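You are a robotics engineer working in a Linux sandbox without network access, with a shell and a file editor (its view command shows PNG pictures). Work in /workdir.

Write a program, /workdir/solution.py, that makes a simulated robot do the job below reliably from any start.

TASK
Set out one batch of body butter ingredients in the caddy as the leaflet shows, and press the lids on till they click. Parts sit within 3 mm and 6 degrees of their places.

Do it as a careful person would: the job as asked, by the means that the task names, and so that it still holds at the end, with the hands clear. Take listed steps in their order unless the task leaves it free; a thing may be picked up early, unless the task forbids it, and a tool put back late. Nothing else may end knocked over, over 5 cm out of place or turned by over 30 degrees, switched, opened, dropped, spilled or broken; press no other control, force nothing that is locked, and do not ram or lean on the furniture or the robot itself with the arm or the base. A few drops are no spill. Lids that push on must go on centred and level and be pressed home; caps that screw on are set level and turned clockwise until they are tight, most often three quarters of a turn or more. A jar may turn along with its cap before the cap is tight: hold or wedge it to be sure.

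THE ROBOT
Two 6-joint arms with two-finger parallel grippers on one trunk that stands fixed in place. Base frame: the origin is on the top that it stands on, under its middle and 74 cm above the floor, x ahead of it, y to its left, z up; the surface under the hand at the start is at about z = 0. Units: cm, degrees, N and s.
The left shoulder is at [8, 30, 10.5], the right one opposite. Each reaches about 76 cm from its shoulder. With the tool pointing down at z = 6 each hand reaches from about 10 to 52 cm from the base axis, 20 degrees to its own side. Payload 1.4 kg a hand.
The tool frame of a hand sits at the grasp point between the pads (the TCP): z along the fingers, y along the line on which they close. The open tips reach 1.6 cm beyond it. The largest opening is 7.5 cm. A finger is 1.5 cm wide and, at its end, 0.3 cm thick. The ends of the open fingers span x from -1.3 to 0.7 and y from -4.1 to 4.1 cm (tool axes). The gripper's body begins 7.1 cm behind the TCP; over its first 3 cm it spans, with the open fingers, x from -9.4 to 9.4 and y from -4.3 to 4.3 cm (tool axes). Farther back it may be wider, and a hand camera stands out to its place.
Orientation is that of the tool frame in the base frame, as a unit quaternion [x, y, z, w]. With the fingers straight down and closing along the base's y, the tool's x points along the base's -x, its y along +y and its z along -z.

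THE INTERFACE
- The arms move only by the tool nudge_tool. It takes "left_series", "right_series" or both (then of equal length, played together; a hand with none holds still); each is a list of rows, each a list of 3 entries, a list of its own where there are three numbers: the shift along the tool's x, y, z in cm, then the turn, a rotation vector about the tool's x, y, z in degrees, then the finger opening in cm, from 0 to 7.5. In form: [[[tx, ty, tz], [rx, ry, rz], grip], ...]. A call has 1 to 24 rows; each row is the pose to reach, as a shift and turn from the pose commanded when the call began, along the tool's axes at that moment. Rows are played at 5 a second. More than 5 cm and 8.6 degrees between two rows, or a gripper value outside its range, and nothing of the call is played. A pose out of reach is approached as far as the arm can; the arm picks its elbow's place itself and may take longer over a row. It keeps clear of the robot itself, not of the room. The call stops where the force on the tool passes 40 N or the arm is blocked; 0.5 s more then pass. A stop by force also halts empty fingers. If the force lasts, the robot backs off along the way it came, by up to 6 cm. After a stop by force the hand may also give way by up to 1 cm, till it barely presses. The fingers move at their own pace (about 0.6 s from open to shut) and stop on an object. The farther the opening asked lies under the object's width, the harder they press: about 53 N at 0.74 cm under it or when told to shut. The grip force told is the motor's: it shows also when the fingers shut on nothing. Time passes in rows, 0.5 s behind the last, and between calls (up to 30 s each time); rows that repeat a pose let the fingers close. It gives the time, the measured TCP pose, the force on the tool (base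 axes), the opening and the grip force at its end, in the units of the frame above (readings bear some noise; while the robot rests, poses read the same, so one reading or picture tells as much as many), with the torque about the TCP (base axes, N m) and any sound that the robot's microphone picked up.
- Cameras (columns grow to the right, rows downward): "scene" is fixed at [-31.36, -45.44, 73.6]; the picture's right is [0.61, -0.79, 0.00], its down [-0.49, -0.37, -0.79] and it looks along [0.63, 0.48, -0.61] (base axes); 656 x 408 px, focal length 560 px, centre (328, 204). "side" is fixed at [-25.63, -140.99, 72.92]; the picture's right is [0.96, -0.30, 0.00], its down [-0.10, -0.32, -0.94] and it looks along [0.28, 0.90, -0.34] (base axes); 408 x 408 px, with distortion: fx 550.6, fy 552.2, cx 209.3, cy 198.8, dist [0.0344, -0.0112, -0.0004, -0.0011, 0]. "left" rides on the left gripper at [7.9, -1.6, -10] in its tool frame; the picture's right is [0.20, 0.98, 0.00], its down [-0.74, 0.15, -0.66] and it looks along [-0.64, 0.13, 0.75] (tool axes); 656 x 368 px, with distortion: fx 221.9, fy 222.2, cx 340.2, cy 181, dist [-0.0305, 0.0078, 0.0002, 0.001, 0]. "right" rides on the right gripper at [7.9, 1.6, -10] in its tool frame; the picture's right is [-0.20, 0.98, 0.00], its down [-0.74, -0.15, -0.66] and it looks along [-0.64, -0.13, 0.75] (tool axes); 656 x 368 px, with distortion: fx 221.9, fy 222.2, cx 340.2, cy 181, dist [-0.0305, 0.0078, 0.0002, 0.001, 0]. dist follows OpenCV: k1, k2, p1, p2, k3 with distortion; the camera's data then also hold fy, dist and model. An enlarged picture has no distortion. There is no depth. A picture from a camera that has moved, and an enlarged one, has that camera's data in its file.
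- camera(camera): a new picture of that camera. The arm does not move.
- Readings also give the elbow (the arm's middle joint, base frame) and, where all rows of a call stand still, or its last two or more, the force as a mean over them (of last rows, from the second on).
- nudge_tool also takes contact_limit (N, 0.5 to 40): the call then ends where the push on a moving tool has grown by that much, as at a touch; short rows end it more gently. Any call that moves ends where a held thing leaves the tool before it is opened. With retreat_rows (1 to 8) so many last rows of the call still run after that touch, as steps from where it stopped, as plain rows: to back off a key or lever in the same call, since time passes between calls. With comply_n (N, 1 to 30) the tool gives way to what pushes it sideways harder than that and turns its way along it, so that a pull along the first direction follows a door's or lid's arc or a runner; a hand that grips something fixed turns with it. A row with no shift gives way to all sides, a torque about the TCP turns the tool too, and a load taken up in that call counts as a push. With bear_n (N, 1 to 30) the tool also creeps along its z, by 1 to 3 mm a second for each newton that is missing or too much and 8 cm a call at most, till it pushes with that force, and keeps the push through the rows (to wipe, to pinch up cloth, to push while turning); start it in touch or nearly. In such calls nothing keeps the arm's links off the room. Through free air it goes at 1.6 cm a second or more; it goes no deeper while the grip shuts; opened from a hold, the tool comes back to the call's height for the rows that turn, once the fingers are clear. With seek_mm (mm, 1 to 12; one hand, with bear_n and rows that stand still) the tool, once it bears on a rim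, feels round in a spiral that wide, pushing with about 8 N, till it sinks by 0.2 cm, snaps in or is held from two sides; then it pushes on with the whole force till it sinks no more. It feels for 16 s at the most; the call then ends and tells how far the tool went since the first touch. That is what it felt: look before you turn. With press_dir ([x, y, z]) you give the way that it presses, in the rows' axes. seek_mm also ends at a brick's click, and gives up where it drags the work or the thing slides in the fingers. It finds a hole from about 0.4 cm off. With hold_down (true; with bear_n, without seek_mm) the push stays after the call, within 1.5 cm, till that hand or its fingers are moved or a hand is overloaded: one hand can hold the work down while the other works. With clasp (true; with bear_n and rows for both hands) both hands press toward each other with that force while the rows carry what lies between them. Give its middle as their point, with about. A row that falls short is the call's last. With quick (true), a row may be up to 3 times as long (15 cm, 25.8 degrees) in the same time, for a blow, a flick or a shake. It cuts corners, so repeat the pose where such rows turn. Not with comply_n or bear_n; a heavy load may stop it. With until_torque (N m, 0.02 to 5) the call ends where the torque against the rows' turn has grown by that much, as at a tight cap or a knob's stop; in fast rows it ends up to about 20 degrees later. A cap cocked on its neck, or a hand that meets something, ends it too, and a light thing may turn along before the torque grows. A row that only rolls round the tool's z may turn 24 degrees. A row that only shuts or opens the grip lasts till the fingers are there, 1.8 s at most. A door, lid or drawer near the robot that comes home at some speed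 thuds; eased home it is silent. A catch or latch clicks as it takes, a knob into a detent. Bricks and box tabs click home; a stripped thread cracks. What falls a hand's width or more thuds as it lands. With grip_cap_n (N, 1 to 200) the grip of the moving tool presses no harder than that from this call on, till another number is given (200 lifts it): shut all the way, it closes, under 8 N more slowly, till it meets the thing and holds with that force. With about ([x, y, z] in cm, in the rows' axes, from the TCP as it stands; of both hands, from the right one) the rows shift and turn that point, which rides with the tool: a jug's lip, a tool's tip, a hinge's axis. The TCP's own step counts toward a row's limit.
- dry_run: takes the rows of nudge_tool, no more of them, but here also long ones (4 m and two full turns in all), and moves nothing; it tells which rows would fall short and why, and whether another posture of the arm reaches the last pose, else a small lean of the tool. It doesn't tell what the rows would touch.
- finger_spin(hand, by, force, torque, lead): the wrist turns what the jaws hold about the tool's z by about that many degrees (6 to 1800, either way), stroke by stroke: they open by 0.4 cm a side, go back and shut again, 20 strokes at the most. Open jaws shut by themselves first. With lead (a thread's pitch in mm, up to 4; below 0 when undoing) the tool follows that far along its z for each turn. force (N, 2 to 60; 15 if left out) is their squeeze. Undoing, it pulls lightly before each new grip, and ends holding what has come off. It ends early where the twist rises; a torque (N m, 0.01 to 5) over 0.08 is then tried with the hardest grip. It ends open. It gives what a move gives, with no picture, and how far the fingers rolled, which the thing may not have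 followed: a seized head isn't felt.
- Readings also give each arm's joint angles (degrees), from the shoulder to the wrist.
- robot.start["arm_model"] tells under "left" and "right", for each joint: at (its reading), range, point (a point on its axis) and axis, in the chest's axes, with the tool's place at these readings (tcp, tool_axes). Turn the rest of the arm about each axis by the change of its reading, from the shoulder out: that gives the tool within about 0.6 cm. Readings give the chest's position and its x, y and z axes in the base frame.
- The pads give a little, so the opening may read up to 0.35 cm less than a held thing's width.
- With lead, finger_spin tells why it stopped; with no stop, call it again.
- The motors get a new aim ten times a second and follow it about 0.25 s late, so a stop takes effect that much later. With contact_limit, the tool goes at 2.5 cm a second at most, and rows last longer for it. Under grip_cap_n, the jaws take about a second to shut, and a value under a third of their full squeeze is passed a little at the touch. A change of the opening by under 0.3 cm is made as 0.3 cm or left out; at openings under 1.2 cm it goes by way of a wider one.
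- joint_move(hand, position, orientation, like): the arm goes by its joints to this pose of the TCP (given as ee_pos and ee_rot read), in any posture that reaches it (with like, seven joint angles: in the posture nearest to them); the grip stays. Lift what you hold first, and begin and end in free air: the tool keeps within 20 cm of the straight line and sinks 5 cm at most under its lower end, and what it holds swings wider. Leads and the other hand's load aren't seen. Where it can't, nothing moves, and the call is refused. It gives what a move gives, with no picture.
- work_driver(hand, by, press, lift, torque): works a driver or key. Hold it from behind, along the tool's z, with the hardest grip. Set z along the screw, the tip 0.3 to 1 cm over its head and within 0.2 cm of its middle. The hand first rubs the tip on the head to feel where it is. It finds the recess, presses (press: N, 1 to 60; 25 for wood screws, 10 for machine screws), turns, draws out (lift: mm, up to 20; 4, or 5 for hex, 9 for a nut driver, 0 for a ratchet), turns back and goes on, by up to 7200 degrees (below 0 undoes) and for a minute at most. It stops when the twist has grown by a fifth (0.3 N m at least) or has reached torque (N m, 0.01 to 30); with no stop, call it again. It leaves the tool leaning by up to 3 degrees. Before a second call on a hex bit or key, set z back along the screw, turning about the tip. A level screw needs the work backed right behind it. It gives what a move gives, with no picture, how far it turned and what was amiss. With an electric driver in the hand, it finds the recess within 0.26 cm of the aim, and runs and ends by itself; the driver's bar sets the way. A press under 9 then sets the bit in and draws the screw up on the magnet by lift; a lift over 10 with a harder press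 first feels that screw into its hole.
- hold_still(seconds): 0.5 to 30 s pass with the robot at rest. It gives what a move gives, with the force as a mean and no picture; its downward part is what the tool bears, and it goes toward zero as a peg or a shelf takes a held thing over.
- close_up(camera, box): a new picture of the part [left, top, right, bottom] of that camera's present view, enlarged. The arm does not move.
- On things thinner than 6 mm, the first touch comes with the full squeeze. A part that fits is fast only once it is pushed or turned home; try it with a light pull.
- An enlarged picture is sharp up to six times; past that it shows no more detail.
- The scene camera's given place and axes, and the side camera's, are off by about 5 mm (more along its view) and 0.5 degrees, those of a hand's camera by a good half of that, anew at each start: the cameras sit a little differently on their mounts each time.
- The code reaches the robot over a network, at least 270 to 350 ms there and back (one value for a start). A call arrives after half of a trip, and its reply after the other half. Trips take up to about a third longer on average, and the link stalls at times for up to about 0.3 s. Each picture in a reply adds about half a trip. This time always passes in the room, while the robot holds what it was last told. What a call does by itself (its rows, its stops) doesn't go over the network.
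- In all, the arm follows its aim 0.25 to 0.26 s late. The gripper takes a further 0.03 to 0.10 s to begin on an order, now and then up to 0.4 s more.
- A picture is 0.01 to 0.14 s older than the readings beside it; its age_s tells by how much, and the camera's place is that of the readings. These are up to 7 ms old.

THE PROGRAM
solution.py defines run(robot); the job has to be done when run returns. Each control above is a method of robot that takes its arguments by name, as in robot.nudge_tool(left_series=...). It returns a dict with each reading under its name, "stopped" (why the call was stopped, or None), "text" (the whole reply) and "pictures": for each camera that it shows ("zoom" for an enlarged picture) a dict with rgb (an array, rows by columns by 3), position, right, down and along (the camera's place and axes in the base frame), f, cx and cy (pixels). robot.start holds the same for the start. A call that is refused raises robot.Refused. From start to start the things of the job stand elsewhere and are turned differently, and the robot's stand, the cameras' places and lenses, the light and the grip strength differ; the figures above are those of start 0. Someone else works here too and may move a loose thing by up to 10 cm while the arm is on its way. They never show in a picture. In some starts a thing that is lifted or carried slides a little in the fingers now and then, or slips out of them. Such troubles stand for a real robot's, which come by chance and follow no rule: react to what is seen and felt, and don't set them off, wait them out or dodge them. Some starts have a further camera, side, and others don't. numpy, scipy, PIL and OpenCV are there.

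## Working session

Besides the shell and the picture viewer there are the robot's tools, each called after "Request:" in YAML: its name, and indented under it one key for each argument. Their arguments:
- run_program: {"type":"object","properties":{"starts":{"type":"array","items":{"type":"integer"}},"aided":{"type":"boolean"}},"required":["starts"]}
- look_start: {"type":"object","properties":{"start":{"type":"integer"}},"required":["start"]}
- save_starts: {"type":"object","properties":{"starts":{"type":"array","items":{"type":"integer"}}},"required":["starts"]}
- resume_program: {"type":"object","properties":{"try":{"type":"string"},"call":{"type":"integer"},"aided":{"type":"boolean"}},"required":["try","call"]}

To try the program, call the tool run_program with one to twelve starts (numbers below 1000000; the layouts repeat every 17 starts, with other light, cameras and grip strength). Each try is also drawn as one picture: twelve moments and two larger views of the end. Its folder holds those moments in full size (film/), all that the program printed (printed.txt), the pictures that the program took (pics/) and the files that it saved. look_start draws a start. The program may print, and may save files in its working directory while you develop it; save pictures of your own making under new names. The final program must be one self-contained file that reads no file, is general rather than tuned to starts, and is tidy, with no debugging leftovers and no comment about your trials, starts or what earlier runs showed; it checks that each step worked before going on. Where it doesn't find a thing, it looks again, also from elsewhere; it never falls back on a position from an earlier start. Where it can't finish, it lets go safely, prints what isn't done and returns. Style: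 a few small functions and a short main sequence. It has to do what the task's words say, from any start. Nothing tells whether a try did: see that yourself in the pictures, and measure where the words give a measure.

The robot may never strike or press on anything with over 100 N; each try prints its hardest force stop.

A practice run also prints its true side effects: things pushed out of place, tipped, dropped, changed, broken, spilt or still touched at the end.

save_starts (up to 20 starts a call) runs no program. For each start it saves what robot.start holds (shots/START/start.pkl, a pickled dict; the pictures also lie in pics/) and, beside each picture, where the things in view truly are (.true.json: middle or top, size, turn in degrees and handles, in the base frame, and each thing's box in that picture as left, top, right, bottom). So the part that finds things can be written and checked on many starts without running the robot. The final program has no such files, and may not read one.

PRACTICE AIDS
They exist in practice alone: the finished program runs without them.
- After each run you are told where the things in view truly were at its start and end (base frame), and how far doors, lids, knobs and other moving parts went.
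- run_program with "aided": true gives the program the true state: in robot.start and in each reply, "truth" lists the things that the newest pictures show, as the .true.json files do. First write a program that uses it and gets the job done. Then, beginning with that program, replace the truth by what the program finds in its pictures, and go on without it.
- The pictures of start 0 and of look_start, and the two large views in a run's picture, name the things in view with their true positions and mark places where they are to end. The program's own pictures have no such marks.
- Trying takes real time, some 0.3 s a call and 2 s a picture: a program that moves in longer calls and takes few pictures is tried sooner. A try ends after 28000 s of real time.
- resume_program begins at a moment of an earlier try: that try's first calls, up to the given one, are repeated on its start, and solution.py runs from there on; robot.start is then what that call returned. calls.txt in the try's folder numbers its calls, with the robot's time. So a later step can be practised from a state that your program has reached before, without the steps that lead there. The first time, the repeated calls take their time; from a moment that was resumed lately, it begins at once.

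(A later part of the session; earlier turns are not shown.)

Request:
run_program:
  starts: [17]
  aided: true

```text
start 17: the program ran to its end; ended at 328 s after 258 calls; force stops 1, the hardest at 74 N; side effects: none; picture: runs/014_start17/film.png
truly, at the start (base frame, cm): ingredient caddy middle [35.6, 19.0, 2.3], turned -90.0 degrees; small glass pot middle [45.2, -1.4, 2.9], turned -88.0 degrees; small glass pot middle [33.6, -0.5, 2.9], turned -90.0 degrees; small glass pot middle [9.7, -8.3, 1.9], turned -28.0 degrees; beeswax disc middle [38.1, 45.8, 1.8], turned 1.0 degrees; shea butter disc middle [44.1, 39.0, 1.8], turned -90.0 degrees; shea butter disc middle [28.9, 51.3, 1.8], turned -21.0 degrees; coconut oil disc middle [16.8, 41.8, 1.8], turned 47.0 degrees; coconut oil disc middle [31.9, 44.5, 1.8], turned -113.0 degrees; lavender vial middle [18.4, 5.9, 4.5], turned -25.0 degrees; tea tree vial middle [24.7, 19.4, 4.5], turned -176.0 degrees; pot lid middle [43.6, -13.9, 1.7], turned -103.0 degrees; pot lid middle [33.6, -9.3, 1.7], turned -90.0 degrees; pot lid middle [25.5, -0.5, 1.7], turned -29.0 degrees; cocoa butter disc middle [36.6, 39.0, 1.8], turned -90.0 degrees; guest towel middle [29.6, -30.3, 1.9], its own corners [[24.0, -19.4, 0.3], [22.4, -33.2, 1.9], [18.6, -41.2, 0.7], [31.4, -20.6, 5.0]], 33% lying open
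truly, at the end (base frame, cm): ingredient caddy middle [35.6, 19.0, 2.3], turned -90.0 degrees; small glass pot middle [45.2, -1.4, 2.9], turned -88.0 degrees; small glass pot middle [39.2, 10.9, 4.1], turned -89.0 degrees; small glass pot middle [39.3, 19.0, 4.1], turned 41.0 degrees; beeswax disc middle [38.1, 45.8, 1.8], turned 1.0 degrees; shea butter disc middle [39.2, 19.0, 3.4], turned -120.0 degrees; shea butter disc middle [39.3, 19.0, 4.9], turned -93.0 degrees; coconut oil disc middle [16.8, 41.8, 1.8], turned 47.0 degrees; coconut oil disc middle [39.2, 10.8, 3.4], turned -173.0 degrees; lavender vial middle [18.4, 5.9, 4.5], turned -25.0 degrees; tea tree vial middle [31.3, 9.5, 5.7], turned -176.0 degrees; pot lid middle [43.6, -13.9, 1.7], turned -103.0 degrees; pot lid middle [39.3, 19.0, 5.8], turned -51.0 degrees; pot lid middle [25.5, -0.5, 1.7], turned -28.0 degrees; green prep board middle [32.6, 19.0, 0.5], turned -90.0 degrees; guest towel middle [29.6, -30.3, 1.9], its own corners [[24.0, -19.4, 0.3], [22.4, -33.2, 1.9], [18.6, -41.2, 0.7], [31.4, -20.6, 5.0]], 33% lying open
1 guess [38.95 19.02  6.71]
    servo lid [39.1, 18.9, 6.9] tilt 1 guess [38.98 19.09  6.72]
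set t 285.7 z [38.99 18.99  7.11] F [-0.8, 0.7, 5.4] op 5.11 31.4 None []
short [0.15 0.02 0.35]
    set lid [39.3, 19.0, 5.9] tilt 1 guess [39.17 19.13  5.72]
bear8 t 289.1 z [38.99 18.99  7.08] F [-0.7, -0.3, 6.6] op 5.11 31.1 None []
bear15 t 291.6 z [39.05 18.98  7.  ] F [-3.5, 1.2, 13.1] op 5.11 31.8 None []
bear28 t 294.1 z [38.99 18.95  6.53] F [-7.9, 2.9, 24.3] op 5.11 31.6 None ['heard: snap']
    pressed lid [39.4, 18.9, 5.7] tilt 1 guess [39.26 19.07  5.14]
open t 296.2 z [39.13 18.92  5.39] F [0.1, 0.2, 1.1] op 6.21 0.1 stopped in row 1 (left hand): the force on the tool passed its limit at 74 N (the readings are from after the stop); the commanded pose is now the measured one ['stops so far: 1, the hardest at 74 N', 'stopped in row 1 (left hand): the force on the tool passed its limit at 74 N (the readings are from after the stop); the commanded pose is now the measured one']
    after lid [39.3, 19.0, 5.8] tilt 0 guess [39.26 19.07  5.14]
== teatree [24.7 19.4  4.5] left 10
    hover teatree [24.7, 19.4, 4.5] tilt 0 guess [24.7 19.4  4.5]
    near teatree [24.7, 19.4, 4.5] tilt 0 guess [24.7 19.4  4.5]
down t 306.4 z [24.29 19.49  5.48] F [-0.2, 0.2, 0.2] op 4.92 0.1 None ['stops so far: 1, the hardest at 74 N']
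err [-0.27  0.14 -0.36]
shut t 310.2 z [24.39 19.65  5.44] F [-1.1, -0.4, 0.5] op 2.81 16.1 None ['stops so far: 1, the hardest at 74 N']
lift t 311.7 z [24.27 19.74  9.48] F [0.2, -0.3, -1.6] op 2.79 15.9 None ['stops so far: 1, the hardest at 74 N']
    lifted teatree [24.6, 19.6, 8.6] tilt 1 guess [24.58 19.49  8.54]
    servo teatree [31.4, 9.4, 7.3] tilt 0 guess [31.41  9.2   7.26]
    servo teatree [31.3, 9.5, 7.4] tilt 0 guess [31.33  9.34  7.38]
set t 323.1 z [31.    9.67  6.62] F [0.0, 0.6, -0.5] op 2.79 15.2 stopped in row 7 (left hand): the force on the tool changed by as much as was asked; the commanded pose now lies on the row's line, as far along as the tool got ['stops so far: 1, the hardest at 74 N', "stopped in row 7 (left hand): the force on the tool changed by as much as was asked; the commanded pose now lies on the row's line, as far along as the tool got"]
short [-0.02  0.08  0.7 ]
    set teatree [31.3, 9.5, 5.7] tilt 0 guess [31.33  9.42  5.69]
open t 325.6 z [30.99  9.66  6.62] F [-0.4, 0.9, 0.0] op 3.9 0.1 None ['stops so far: 1, the hardest at 74 N']
    after teatree [31.3, 9.5, 5.7] tilt 0 guess [31.33  9.42  5.69]
```

```bash
cd /workdir/runs/014_start17 && cut -c1-210 printed.txt | head -100
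```

```text
== pot [ 9.7 -8.3  1.9] left 10
    hover pot [9.7, -8.3, 1.9] tilt 0 guess [ 9.7 -8.3  1.9]
    near pot [9.7, -8.3, 1.9] tilt 0 guess [ 9.7 -8.3  1.9]
down t 87.7 z [ 9.7  -8.2   3.56] F [0.4, -0.9, 1.4] op 6.59 0.2 None []
err [-0.02 -0.05 -0.2 ]
shut t 91.7 z [ 9.7  -8.19  3.6 ] F [-0.2, -0.5, -0.4] op 4.54 16.2 None []
lift t 93.8 z [ 9.7  -8.12  7.51] F [-0.3, 0.4, -0.6] op 4.54 15.7 None []
    lifted pot [9.5, -8.3, 5.9] tilt 0 guess [ 9.69 -8.22  5.81]
    servo pot [39.1, 18.8, 6.3] tilt 1 guess [38.93 18.72  5.96]
    servo pot [38.8, 18.9, 5.6] tilt 1 guess [38.69 18.95  5.23]
    servo pot [39.0, 18.9, 5.7] tilt 1 guess [38.94 18.97  5.33]
    servo pot [39.2, 19.0, 5.9] tilt 2 guess [39.11 19.01  5.52]
set t 110.9 z [38.95 19.11  5.6 ] F [0.7, 0.6, 0.1] op 4.54 15.7 stopped in row 7 (left hand): the force on the tool changed by as much as was asked; the commanded pose now lies on the row's line, as far along 
short [-0.07  0.03  0.78]
    set pot [39.1, 19.0, 4.3] tilt 2 guess [39.04 19.04  3.9 ]
open t 113.4 z [38.94 19.09  5.59] F [-0.2, 1.3, -0.4] op 5.64 0.1 None []
    after pot [39.1, 19.0, 4.1] tilt 0 guess [39.04 19.04  3.9 ]
== pot [33.6 -0.5  2.9] left 20
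    hover pot [33.6, -0.5, 2.9] tilt 0 guess [33.6 -0.5  2.9]
    near pot [33.6, -0.5, 2.9] tilt 0 guess [33.6 -0.5  2.9]
down t 124.3 z [33.45 -0.34  4.66] F [0.3, 0.0, -0.3] op 6.65 0.1 None []
err [-0.02 -0.02 -0.08]
shut t 128.5 z [33.22 -0.3   4.64] F [0.0, 0.0, 1.1] op 4.48 15.4 None []
lift t 130.3 z [33.23 -0.29  8.47] F [-0.7, -0.3, -1.3] op 4.48 15.9 None []
    lifted pot [33.5, -0.5, 6.7] tilt 1 guess [33.6  -0.48  6.72]
    servo pot [39.3, 10.6, 6.0] tilt 0 guess [39.42 10.68  5.94]
    servo pot [39.1, 10.7, 5.7] tilt 0 guess [39.25 10.83  5.63]
    servo pot [39.2, 10.9, 6.2] tilt 0 guess [39.32 10.99  6.09]
    servo pot [39.3, 10.8, 5.9] tilt 1 guess [39.27 10.83  5.78]
set t 148.1 z [38.84 11.07  5.74] F [-0.2, 1.5, 5.1] op 4.48 16.1 None []
short [ 0.04 -0.06  0.68]
    set pot [39.2, 10.9, 4.1] tilt 0 guess [39.27 10.87  4.02]
open t 150.6 z [38.79 11.07  5.45] F [-0.2, 0.1, -0.2] op 5.59 0.1 None []
    after pot [39.2, 10.9, 4.1] tilt 0 guess [39.27 10.87  4.02]
== shea [44.1 39.   1.8] left 20
    hover shea [44.1, 39.0, 1.8] tilt 0 guess [44.1 39.   1.8]
    near shea [44.1, 39.0, 1.8] tilt 0 guess [44.1 39.   1.8]
down t 162.0 z [43.83 38.96  3.22] F [0.4, 0.1, -0.3] op 5.59 0.1 None []
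err [-0.    0.01 -0.03]
shut t 165.9 z [43.92 38.92  3.54] F [0.4, 0.2, -0.3] op 3.5 6.0 None []
lift t 167.3 z [44.04 38.87  7.23] F [-1.6, 0.5, -0.3] op 3.5 6.1 None []
    lifted shea [44.2, 39.1, 5.5] tilt 0 guess [44.21 38.94  5.49]
    servo shea [38.9, 19.0, 6.6] tilt 1 guess [38.92 18.88  6.51]
    servo shea [39.0, 19.0, 6.6] tilt 1 guess [39.04 18.91  6.54]
    servo shea [39.3, 18.9, 7.1] tilt 1 guess [39.3  18.85  7.05]
    servo shea [39.1, 18.9, 7.1] tilt 2 guess [39.18 18.95  7.05]
set t 183.4 z [38.98 19.07  8.17] F [-0.1, 0.4, 0.5] op 3.5 5.7 None []
short [-0.1   0.06 -0.03]
    set shea [39.1, 19.1, 6.5] tilt 2 guess [39.13 19.07  6.42]
open t 185.9 z [38.98 19.05  8.04] F [0.4, 0.8, -0.3] op 4.6 0.1 None []
    after shea [39.0, 19.0, 3.4] tilt 0 guess [39.13 19.07  6.42]
== shea [28.9 51.3  1.8] left 20
    hover shea [28.9, 51.3, 1.8] tilt 0 guess [28.9 51.3  1.8]
    near shea [28.9, 51.3, 1.8] tilt 0 guess [28.9 51.3  1.8]
down t 197.4 z [28.6 51.   3.1] F [0.6, 0.2, 0.2] op 5.59 0.0 None []
err [-0.01 -0.2  -0.21]
shut t 201.4 z [28.76 50.87  3.36] F [0.2, -0.2, 0.0] op 3.51 7.2 None []
lift t 202.9 z [28.79 50.79  7.18] F [0.1, 0.6, -0.6] op 3.51 7.1 None []
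    lifted shea [28.9, 51.3, 5.7] tilt 0 guess [28.92 51.22  5.62]
    servo shea [39.0, 18.8, 7.3] tilt 0 guess [39.25 18.95  7.01]
    servo shea [39.2, 19.0, 7.1] tilt 0 guess [39.46 19.07  6.9 ]
set t 214.4 z [38.88 19.07  7.85] F [-1.3, 0.0, 1.7] op 3.51 6.9 None []
short [-0.14  0.01 -0.01]
    set shea [39.1, 19.0, 6.6] tilt 0 guess [39.31 19.08  6.29]
open t 216.9 z [38.91 19.07  7.76] F [-0.1, 0.9, 0.6] op 4.62 0.0 None []
    after shea [39.2, 19.1, 4.9] tilt 0 guess [39.31 19.08  6.29]
== coconut [31.9 44.5  1.8] left 20
    hover coconut [31.9, 44.5, 1.8] tilt 0 guess [31.9 44.5  1.8]
    near coconut [31.9, 44.5, 1.8] tilt 0 guess [31.9 44.5  1.8]
down t 228.0 z [31.54 44.31  2.99] F [0.4, 0.0, 1.3] op 5.62 0.1 None []
err [-0.08  0.05 -0.15]
shut t 231.9 z [31.59 44.39  3.29] F [0.7, 0.2, -0.5] op 3.51 5.0 None []
lift t 233.4 z [31.71 44.42  7.14] F [-0.1, 0.6, 0.0] op 3.51 5.1 None []
    lifted coconut [31.9, 44.8, 5.7] tilt 0 guess [32.02 44.52  5.65]
    servo coconut [38.9, 10.8, 7.1] tilt 0 guess [38.93 10.64  6.94]
    servo coconut [38.9, 10.8, 6.8] tilt 1 guess [38.98 10.72  6.7 ]
    servo coconut [39.3, 10.7, 7.2] tilt 1 guess [39.42 10.62  7.09]
    servo coconut [39.3, 10.7, 7.1] tilt 1 guess [39.4  10.64  7.  ]
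set t 250.3 z [38.96 11.    8.04] F [0.3, -0.3, -0.3] op 3.51 4.8 None []
short [-0.09  0.07  0.15]
    set coconut [39.1, 10.9, 6.7] tilt 1 guess [39.18 10.79  6.54]
open t 252.7 z [38.96 11.03  7.94] F [-0.6, 0.4, 0.6] op 4.62 0.0 None []
    after coconut [39.1, 10.8, 3.4] tilt 0 guess [39.18 10.79  6.54]
== lid [33.6 -9.3  1.7] left 20
    hover lid [33.6, -9.3, 1.7] tilt 0 guess [33.6 -9.3  1.7]
    near lid [33.6, -9.3, 1.7] tilt 0 guess [33.6 -9.3  1.7]
down t 263.7 z [33.59 -9.13  3.1 ] F [-1.4, 2.9, 1.1] op 7.2 0.0 None []
err [ 0.01 -0.18  0.08]
shut t 267.2 z [33.35 -9.27  3.09] F [0.4, -1.3, 1.5] op 5.11 31.3 None []
lift t 268.7 z [33.28 -9.04  6.46] F [-0.1, -0.1, 0.4] op 5.11 31.4 None []
    lifted lid [33.4, -9.2, 5.0] tilt 1 guess [33.51 -9.04  5.07]
    servo lid [39.1, 19.0, 7.1] tilt 0 guess [38.9  19.07  6.96]
    servo lid [39.0, 19.0, 7.0] tilt 0 guess [38.89 19.06  6.79]
    servo lid [39.1, 18.9, 6.9] tilt 1 guess [38.95 19.02  6.71]
    servo lid [39.1, 18.9, 6.9] tilt 1 guess [38.98 19.09  6.72]
set t 285.7 z [38.99 18.99  7.11] F [-0.8, 0.7, 5.4] op 5.11 31.4 None []
short [0.15 0.02 0.35]
    set lid [39.3, 19.0, 5.9] tilt 1 guess [39.17 19.13  5.72]
bear8 t 289.1 z [38.99 18.99  7.08] F [-0.7, -0.3, 6.6] op 5.11 31.1 None []
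bear15 t 291.6 z [39.05 18.98  7.  ] F [-3.5, 1.2, 13.1] op 5.11 31.8 None []
```

View /workdir/runs/014_start17/film.png

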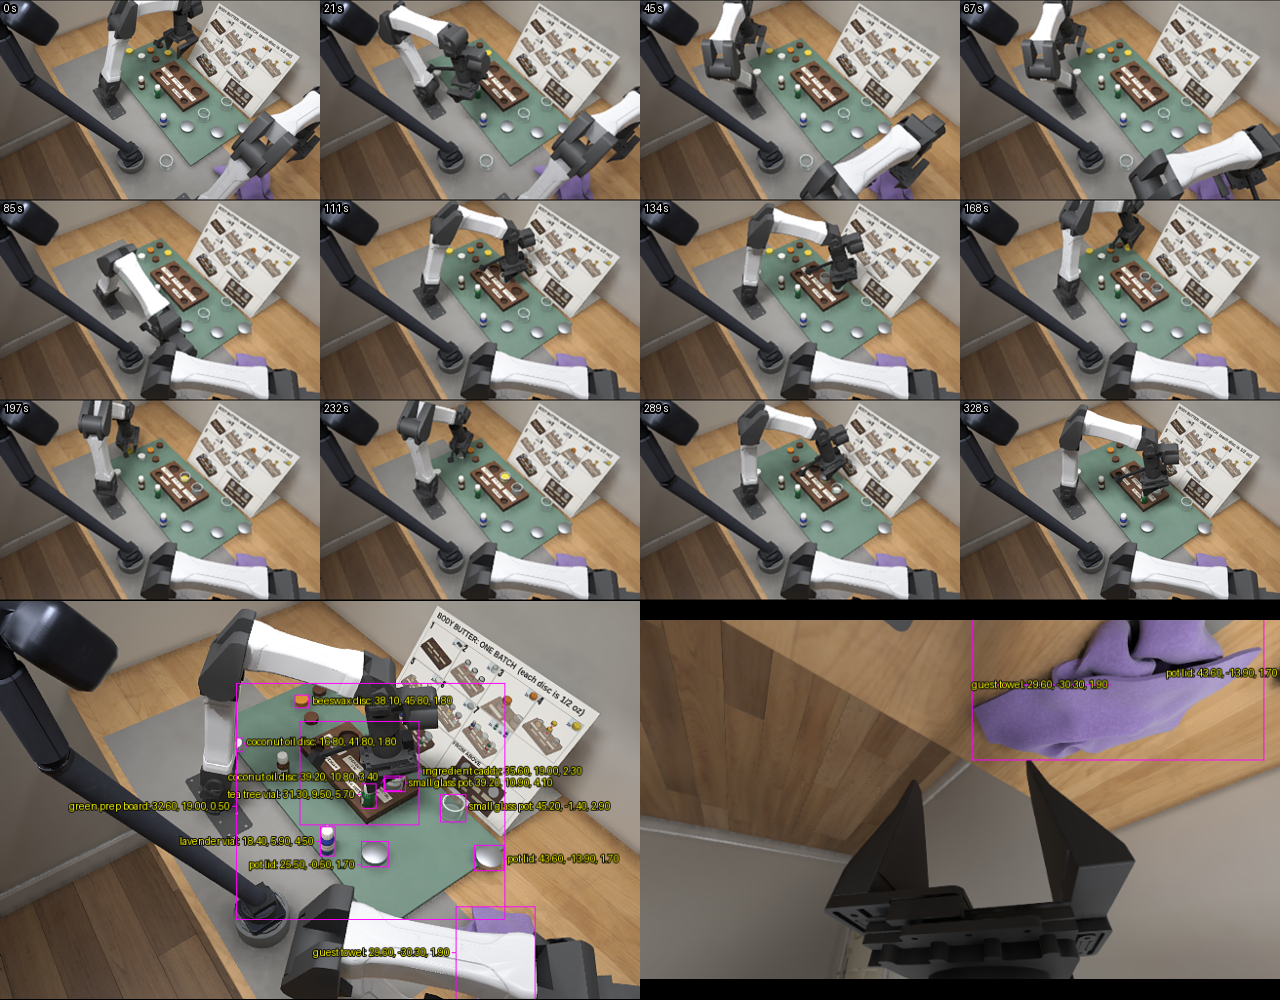

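```bash
cd /workdir; ls; ls dev dev/src; wc -l dev/src/*.py
```

```text
dev
pics
runs
shots
solution.py
start0
v
dev:
__pycache__
cadmed.npy
cal.pkl
core.py
data.py
err.pkl
lib.py
mock.py
mont.py
room.pkl
sheet.py
src
t1.py
t10.py
t11.py
t2.py
t3.py
t4.py
t5.py
t6.py
t7.py
t8.py
t9.py
vis.py

dev/src:
a_geom.py
b_arm.py
c_view.py
d_calib.py
e_room.py
f_plan.py
g_survey.py
   75 dev/src/a_geom.py
   91 dev/src/b_arm.py
  178 dev/src/c_view.py
   40 dev/src/d_calib.py
   85 dev/src/e_room.py
   79 dev/src/f_plan.py
   35 dev/src/g_survey.py
  583 total
```

```bash
cd /workdir/dev; cat src/a_geom.py src/b_arm.py
```

```text
from collections import namedtuple

import cv2
import numpy as np
from scipy.ndimage import gaussian_filter1d
from scipy.optimize import least_squares
from scipy.spatial.transform import Rotation

UP = np.array([0.0, 0.0, 1.0])
DOWN = np.diag([-1.0, 1.0, -1.0])


def unit(v):
    return v / np.maximum(np.linalg.norm(v, axis=-1, keepdims=True), 1e-9)


def turn(vector):
    return cv2.Rodrigues(np.asarray(vector, float))[0]


def turn_of(R):
    return Rotation.from_matrix(R).as_rotvec()


def yaw_of(T):
    return np.arctan2(T[1, 0], T[0, 0])


def pose(place=(0, 0, 0), R=np.eye(3)):
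    T = np.eye(4)
    T[:3, :3], T[:3, 3] = R, place
    return T


def carry(T, points):
    return np.asarray(points, float) @ T[:3, :3].T + T[:3, 3]


def nudged(T, x):
    """T shifted by x[:3] and turned about its own origin by x[3:], in the outer axes."""
    return pose(T[:3, 3] + x[:3], turn(x[3:6]) @ T[:3, :3])


class Chain:
    """The kinematics of one arm: a turn, three parallel bends, a sideways bend and a roll."""

    def __init__(self, start, side):
        model = start["arm_model"][side]
        points = np.array(model["point"]) + start["chest position"]
        shoulder, elbow, wrist = points[[1, 3, 4]]
        tool = pose(np.add(model["tcp"], start["chest position"]), np.array(model["tool_axes"]).T)
        cross = points[6] + np.dot(points[5] - points[6], model["axis"][6]) * np.array(model["axis"][6])
        self.base = np.r_[points[0, :2], shoulder[2]]
        self.links = np.linalg.norm([shoulder - self.base, elbow - shoulder, wrist - elbow, cross - wrist], axis=1)
        self.crook = np.arccos(unit(elbow - shoulder) @ unit(wrist - elbow)) - np.radians(model["at"][3])
        self.cross = carry(np.linalg.inv(tool), cross) * [1, 0, 1]
        self.limits = np.radians(np.array(model["range"])[[0, 1, 3, 4, 5, 6]].T)

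    def forward(self, q):
        slopes = np.array([np.pi / 2, q[1], q[1] + q[2] + self.crook, q[1] + q[2] + q[3]])
        out, up = self.links @ np.sin(slopes), self.links @ np.cos(slopes)
        R = turn(q[0] * UP) @ turn([0, slopes[3] - np.pi, 0]) @ turn([q[4] - np.pi / 2, 0, 0]) @ turn(q[5] * UP) @ DOWN
        return pose(self.base + [out * np.cos(q[0]), out * np.sin(q[0]), up] - R @ self.cross, R)

    def inverse(self, T):
        x, y, up = carry(T, self.cross) - self.base
        swing = np.arctan2(y, x)
        R = turn(-swing * UP) @ T[:3, :3] @ DOWN
        pitch, side, roll = np.arctan2(R[0, 2], R[2, 2]), -np.arcsin(R[1, 2]), np.arctan2(R[1, 0], R[1, 1])
        offset, upper, fore, last = self.links
        out, up = np.hypot(x, y) - offset + last * np.sin(pitch), up + last * np.cos(pitch)
        bend = np.arccos(np.clip((out ** 2 + up ** 2 - upper ** 2 - fore ** 2) / (2 * upper * fore), -1, 1))
        shoulder = np.arctan2(out, up) - np.arctan2(fore * np.sin(bend), upper + fore * np.cos(bend))
        elbow = bend - self.crook
        return np.array([swing, shoulder, elbow, pitch + np.pi - shoulder - elbow, side + np.pi / 2, roll])
PLAY = np.radians([0.21, 0.52, 0.46, 0.32, 0.3, 0.3])  # how far a joint trails its command
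STICK = np.array([1.5, 12, 12, 6, 6, 6])  # lead taken up for each unit of motion after a reversal
OPEN = 7.5


class Arm:
    """Moves one arm. Poses are true ones: the readings, corrected by the arm's calibration."""

    def __init__(self, robot, side):
        self.robot, self.side = robot, side
        self.chain = Chain(robot.start, side)
        self.offsets, self.shift, self.gain = np.zeros(6), np.zeros(3), np.ones(3)
        self.lag, self.grip = np.zeros(6), OPEN
        self.read(robot.start)
        self.lens = lens = robot.start["pictures"][side]
        axes = Rotation.from_matrix(np.array([lens["right"], lens["down"], lens["along"]]).T).as_matrix()
        self.camera = np.linalg.inv(self.reading) @ pose(lens["position"], axes)

    def read(self, reply):
        self.reply = reply
        R = Rotation.from_quat(reply[self.side + "_ee_rot"]).as_matrix()
        self.reading = pose(reply[self.side + "_ee_pos"], R)
        self.q = self.chain.inverse(self.reading)
        self.opening = reply[self.side + "_opening"]

    def forward(self, q):
        return pose(self.shift) @ self.chain.forward(q + self.offsets)

    def inverse(self, T):
        return self.chain.inverse(pose(-self.shift) @ T) - self.offsets

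    @property
    def tool(self):
        return self.forward(self.q)

    def play(self, joints, grip=None, **options):
        """One call through these joint readings, each joint led by its play."""
        self.grip = self.grip if grip is None else grip
        origin, before = np.linalg.inv(self.chain.forward(self.q + self.lag)), self.q
        rows, lag, last = [], self.lag, self.q
        for q in joints:
            lag, last = np.clip(lag + STICK * (q - last), -PLAY, PLAY), q
            step = origin @ self.chain.forward(q + lag)
            rows.append([step[:3, 3].tolist(), np.degrees(turn_of(step[:3, :3])).tolist(), float(self.grip)])
        self.read(self.robot.nudge_tool(**{self.side + "_series": rows}, **options))
        self.lag = np.clip(lag + last - self.q, -PLAY, PLAY)
        return self.reply

    def view(self, picture, q, opening, margin=0.012):
        view = View(picture, self.forward(q) @ self.camera, self.gain)
        for piece in hand_pieces(opening):
            view.hide(carry(self.forward(q), piece), margin)
        return view

    def follow(self, corners, pace=3.5, grip=None, **options):
        """Goes through these joint readings at so many cm a row; False if it was stopped."""
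        way = np.vstack([np.linspace(a, b, 12) for a, b in zip([self.q, *corners], corners)])
        poses = [self.chain.forward(q) for q in way]
        rows = np.cumsum([0] + [max(np.linalg.norm(b[:3, 3] - a[:3, 3]) / pace, np.linalg.norm(turn_of(a[:3, :3].T @ b[:3, :3])) / 0.11) + 1e-6
                                for a, b in zip(poses, poses[1:])])
        at = np.linspace(0, rows[-1], int(rows[-1]) + 2)[1:]
        joints = np.array([np.interp(at, rows, column) for column in way.T]).T
        for part in np.array_split(joints, len(joints) // 23 + 1):
            if self.play([*part, part[-1]], grip, **options)["stopped"]:
                return False
        return True

    def line(self, tool, pace=2.0, grip=None, **options):
        """Goes straight to the tool pose."""
        now = self.tool
        change = np.r_[tool[:3, 3] - now[:3, 3], turn_of(tool[:3, :3] @ now[:3, :3].T)]
        return self.follow([self.inverse(nudged(now, share * change)) for share in (0.25, 0.5, 0.75, 1)], pace, grip, **options)

    def fingers(self, opening, **options):
        self.grip = opening
        self.read(self.robot.nudge_tool(**{self.side + "_series": [[[0, 0, 0], [0, 0, 0], opening]] * 2}, **options))

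    def snap(self, box=(0, 0, 656, 368)):
        reply = self.robot.close_up(camera=self.side, box=[int(b) for b in box])
        if self.side + "_ee_pos" in reply:
            self.read(reply)
        return reply["pictures"]["zoom"], self.q, self.opening

    def look(self, point=None, radius=4.0):
        """The whole view, or an enlarged one of that much around a point."""
        if point is None:
            return self.view(*self.snap())
        whole = View(self.lens, self.tool @ self.camera)
        half = np.clip(radius * whole.scale(point) * np.array([1.3, 1]), [40, 31], [239, 184])
        middle = np.clip(whole.project(point), half, [656, 368] - half)
        return self.view(*self.snap(np.r_[middle - half, middle + half]))
```

```bash
cd /workdir/dev; cat src/c_view.py src/d_calib.py
```

```text
def hand_pieces(opening):
    """The corners of the fingers and of the gripper's body at their two ends, in the tool's axes."""
    def end(corners, ys):
        return [(x, y, z) for x, z in corners for y in ys]

    h = opening / 2
    fingers = [[end([(-0.6, 1.6), (0.7, 1.6)], (s * h, s * (h + 0.3))), end([(-9.4, -5.5), (0.7, -6)], (s * h, s * (h + 2.5)))] for s in (-1, 1)]
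    return np.array(fingers + [[end([(-9.4, z), (0.7, z)], (-4.6, 4.6)) for z in (-6, -9)]])


class View:
    """A picture and the pose of its camera. What the hand hides reads as NaN."""

    def __init__(self, picture, T, gain=1.0):
        self.rgb, self.T = (picture["rgb"] * gain).astype(np.float32), T
        self.f, self.centre = picture["f"], np.array([picture["cx"], picture["cy"]])

    def hide(self, points, margin):
        mask = np.zeros(self.rgb.shape[:2], np.uint8)
        hull = cv2.convexHull(np.clip(self.project(points.reshape(-1, 3)), -2e4, 2e4).astype(np.int32))
        cv2.fillConvexPoly(mask, hull, 1)
        cv2.polylines(mask, [hull], True, 1, max(1, int(2 * margin * self.f)))
        self.rgb[mask > 0] = np.nan

    def project(self, points):
        local = (np.asarray(points, float) - self.T[:3, 3]) @ self.T[:3, :3]
        return local[..., :2] / np.maximum(local[..., 2:], 0.01) * self.f + self.centre

    def ray(self, uv):
        return np.r_[(uv - self.centre) / self.f, 1] @ self.T[:3, :3].T

    def scale(self, point):
        """Pixels to the centimetre at that point."""
        return self.f / max(1.0, (point - self.T[:3, 3]) @ self.T[:3, 2])

    def colours(self, points):
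        return sample(self.rgb, self.project(points))

    def across(self, points, tangents):
        """Where points of an outline show, and the direction across the outline there."""
        uv = self.project(points)
        along = unit(self.project(points + 0.01 * tangents) - uv)
        return uv, along[..., ::-1] * [-1, 1]


def sample(image, uv):
    grid = np.clip(uv, -9, 9999).astype(np.float32).reshape(-1, uv.shape[-2], 2)
    values = cv2.remap(image, grid, None, cv2.INTER_LINEAR, borderValue=(np.nan,) * 4)
    return values.reshape(uv.shape[:-1] + image.shape[2:])


def nearest_edges(view, uv, normals, signs, reach):
    """Offsets in pixels to the best edge across each outline point, and the edges' strengths."""
    blur = max(0.7, reach / 5)
    steps = np.arange(-24, 25) * (reach + 3 * blur) / 24
    profiles = sample(view.rgb, uv[:, None] + normals[:, None] * steps[:, None])
    profiles = gaussian_filter1d(profiles, 0.5 * blur / (steps[1] - steps[0]), axis=1, order=1, truncate=3) * blur / (steps[1] - steps[0])
    strength = np.where(signs[:, None] == 0, np.linalg.norm(profiles, axis=2) / 1.7, signs[:, None] * profiles.mean(2))
    seen = np.isfinite(strength[:, np.abs(steps) <= reach / 2]).all(1)
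    strength = np.nan_to_num(strength)
    peaks = (strength >= np.roll(strength, 1, 1)) & (strength >= np.roll(strength, -1, 1)) & (np.abs(steps) <= reach)
    best = np.clip((np.sqrt(np.maximum(strength, 0)) * peaks * np.exp(-0.7 * (steps / reach) ** 2)).argmax(1), 1, 47)
    a, b, c = (strength[np.arange(len(uv)), best + k] for k in (-1, 0, 1))
    offsets = steps[best] + (steps[1] - steps[0]) * np.clip((a - c) / np.minimum(2 * (a - 2 * b + c), -1e-6), -1, 1)
    return offsets, np.where(seen, b * (best > 1), np.nan)


def fit(view, outline, T, spread, reaches):
    """Refines the pose T of a thing till its outline lies on the picture's edges.

    spread: how far T may be off (cm and radians); reaches: how far edges are sought, round by round (cm).
    Gives the pose, the share of the visible outline that fits, and the share that is visible.
    """
    x, spread = np.zeros(6), np.repeat(spread, 6 // len(spread))
    for reach in reaches:
        now = nudged(T, x)
        points, tangents, signs = outline(carry(np.linalg.inv(now), view.T[:3, 3]))
        uv, normals = view.across(carry(now, points), tangents @ now[:3, :3].T)
        reach = max(1.5, reach * view.scale(now[:3, 3]))
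        offsets, strength = nearest_edges(view, uv, normals, signs, reach)
        clear = np.nan_to_num(strength) ** 2 / (np.nan_to_num(strength) ** 2 + 9)
        slopes = np.array([((view.project(carry(nudged(T, x + d), points)) - uv) * normals).sum(1) for d in 1e-4 * np.eye(6)]).T / 1e-4
        step, noise = np.zeros(6), max(0.4, reach / 6)
        for width in noise * np.array([6, 4, 2, 1.5, 1, 1]):
            weights = clear / (1 + ((offsets - slopes @ step) / width) ** 2) ** 2 / (2 * noise) ** 2
            step = np.linalg.solve((slopes.T * weights) @ slopes + np.diag(spread ** -2.0), slopes.T @ (weights * offsets) - x / spread ** 2)
        x = x + step
    seen = np.isfinite(strength)
    fits = clear * (np.abs(offsets - slopes @ step) < 2 * noise)
    return nudged(T, x), fits.sum() / max(1, seen.sum()), seen.mean()


LABELS = [(u - 3.53, u + 3.53, -1.63, 0.63) for u in (-8.2, 0, 8.2)] + [(u - 2.92, u + 2.92, -4.975, -3.435) for u in (-4.4, 4.4)]
CADDY, CADDY_TOP = (-12.8, 12.8, -7.0, 7.0), 3.5
BOARD, BOARD_TOP = (-16.0, 16.0, -33.0, 33.0), 1.0
STEP = 0.4  # of the maps in which flat things are sought
GRID = np.stack(np.meshgrid(np.arange(-10, 75, STEP), np.arange(-75, 95, STEP), indexing="ij"), -1)


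def rectangles(boxes, sign, spacing):
    """The outline of flat rectangles, for fit."""
    points, tangents = [], []
    for u0, u1, v0, v1 in boxes:
        corners = np.array([(u0, v0, 0), (u1, v0, 0), (u1, v1, 0), (u0, v1, 0)])
        for a, b in zip(corners, np.roll(corners, -1, 0)):
            row = np.linspace(a, b, int(np.linalg.norm(b - a) / spacing) + 3)[1:-1]
            points.extend(row)
            tangents.extend([unit(b - a)] * len(row))
    return np.array(points), np.array(tangents), np.full(len(points), sign)


def inside(boxes, uv, margin=0.0):
    u, v = uv[..., 0], uv[..., 1]
    return np.any([(u > a - margin) & (u < b + margin) & (v > c - margin) & (v < d + margin) for a, b, c, d in boxes], 0)


def ground(view, height):
    """The view's colours on the map's grid at that height, as far as it sees well."""
    points = np.dstack([GRID, np.full(GRID.shape[:2], height)])
    near = np.linalg.norm(points - view.T[:3, 3], axis=2, keepdims=True) < 70
    return np.where(near, view.colours(points), np.nan)


def match(values, height, pattern, radius, yaws):
    """The best score and pose of a flat pattern in a map, at one of the turns given in degrees."""
    values = np.nan_to_num(values).astype(np.float32)
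    span = np.arange(-int(radius / STEP), int(radius / STEP) + 1) * STEP
    around, best = np.stack(np.meshgrid(span, span, indexing="ij"), -1), (-np.inf, None)
    for yaw in np.radians(yaws):
        kernel = pattern(around @ turn(yaw * UP)[:2, :2]).astype(np.float32)
        scores = cv2.filter2D(values, -1, kernel / np.abs(kernel).sum(), borderType=cv2.BORDER_CONSTANT)
        at = np.unravel_index(scores.argmax(), scores.shape)
        if scores[at] > best[0]:
            best = scores[at], pose([*GRID[at], height], turn(yaw * UP))
    return best


def greenness(rgb):
    return np.clip((rgb[..., 1] / (rgb[..., 0] + 1) - 1.12) * 12, -1, 1)


def label_or_wood(rgb):
    wood = np.clip((rgb[..., 0] / (rgb[..., 1] + 5) - 1.1) * 8, 0, 1)
    return np.clip((rgb.min(-1) - 140) / 50, 0, 1) - wood


def caddy_outline(eye):
    return CADDY_OUTLINE


CADDY_OUTLINE = rectangles(LABELS, -1, 0.5)


def find_caddy(view, like=None):
    """The caddy's pose, or None; like is a pose with about the right turn. The camera may be tipped."""
    def pattern(uv):
        return 3.0 * inside(LABELS, uv) - inside([CADDY], uv)

    yaws = np.arange(0, 360, 5) if like is None else np.degrees(yaw_of(like)) + np.arange(-10, 11, 5)
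    T, found = view.T, []
    for pitch in np.radians([-6, -3, 0, 3, 6]):
        view.T = nudged(T, np.r_[0, 0, 0, pitch * unit(np.cross(T[:3, 2], UP))])
        score, caddy = match(label_or_wood(ground(view, CADDY_TOP)), CADDY_TOP, pattern, 15, yaws)
        found.append((score, T @ np.linalg.inv(view.T) @ caddy))
    view.T = T
    caddy, share, seen = fit(view, caddy_outline, max(found, key=lambda f: f[0])[1], (3, 0.1), (1, 0.7, 0.5, 0.3, 0.15, 0.1))
    return caddy if share > 0.88 and seen > 0.65 else None


def find_board_and_leaflet(views):
    """The poses of the green board and of the leaflet's foot, from the middle colours of all views."""
    maps = np.sort([ground(view, 0.7) for view in views], 0)
    middle = np.take_along_axis(maps, np.isfinite(maps).sum(0, keepdims=True) // 2 % len(views), 0)[0]
    board = match(greenness(middle), 0, lambda uv: 2.0 * inside([BOARD], uv) - inside([BOARD], uv, 3), 41, range(-90, 90, 2))[1]
    white = np.clip(middle.min(2) - 150, -30, 30)
    white[inside([BOARD], (GRID - board[:2, 3]) @ board[:2, :2])] = -30
    foot, around = [(0, 2.5, -21, 21), (0, 6, -21, -18), (0, 6, 18, 21)], [(-2.5, 0, -21, 21), (0, 6, -24, -21), (0, 6, 21, 24)]
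    return board, match(white, 0, lambda uv: 1.0 * inside(foot, uv) - inside(around, uv), 25, range(-40, 41, 2))[1]
def balance_colours(arm, pictures):
    """Sets the camera's gains so that the board shows its usual green."""
    pixels = np.concatenate([p["rgb"][::4, ::4].reshape(-1, 3) for p in pictures]).astype(float)
    green = pixels[(pixels[:, 1] > 1.12 * pixels[:, 0]) & (pixels[:, 1] > pixels[:, 2]) & (pixels[:, 1] > 70)]
    if len(green) > 100:
        arm.gain = np.array([116, 145, 133]) / np.median(green, 0)


def calibrate_camera(arm, pictures):
    """Finds where the camera truly sits from the open fingertips, which stay dark in all pictures."""
    view, A, b = View(pictures[0], arm.camera), np.zeros((3, 3)), np.zeros(3)
    bright = cv2.resize(np.sort([p["rgb"].max(2) for p in pictures], 0)[-3], None, fx=4, fy=4, interpolation=cv2.INTER_CUBIC)
    for tip in np.array([(0.7, -3.9, 1.6), (0.7, 3.9, 1.6)]):
        size = int(4 * view.scale(tip))
        u, v = ((view.project(tip) + 0.5) * 4).astype(int) - size
        window = bright[v:v + 2 * size, u:u + 2 * size]
        rows, cols = np.nonzero(window < np.percentile(window, [3, 45]).mean())
        apex = np.array([u + cols[rows <= rows.min() + size / 10].mean(), v + rows.min()])
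        ray = unit(view.ray((apex + 0.5) / 4 - 0.5))
        A, b = A + np.eye(3) - np.outer(ray, ray), b + tip - ray * (ray @ tip)
    arm.camera[:3, 3] = np.linalg.solve(A, b)


def calibrate_arms(arms, sightings, caddy):
    """Fits the arms' joint offsets and the level caddy's pose to sightings (arm, q, caddy in the camera's axes)."""
    def apply(x):
        for arm, (offsets, slip) in zip(arms, [(x[k:k + 6], x[k + 6:k + 9]) for k in (3, 12)]):
            rest = arm.chain.inverse(pose(arm.chain.base + [34, 0, 1.5], DOWN))
            arm.offsets = offsets.copy()
            arm.shift = (arm.chain.forward(rest) - arm.chain.forward(rest + offsets))[:3, 3] + slip
        return pose([x[0], x[1], CADDY_TOP], turn(x[2] * UP))

    def errors(x):
        back = np.linalg.inv(apply(x))
        gaps = [back @ arm.forward(q) @ arm.camera @ seen for arm, q, seen in sightings]
        spread = np.tile([0.015, 0.012, 0.012, 0.08, 0.05, 0.06, 0.5, 0.5, 0.5], 2)
        return np.concatenate([np.r_[gap[:3, 3] / 0.2, turn_of(gap[:3, :3]) / 0.007] for gap in gaps] + [x[3:] / spread])

    result = least_squares(errors, np.r_[caddy[:2, 3], yaw_of(caddy), np.zeros(18)], loss="soft_l1")
    return apply(result.x), result.fun[:-18].reshape(-1, 6)
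```

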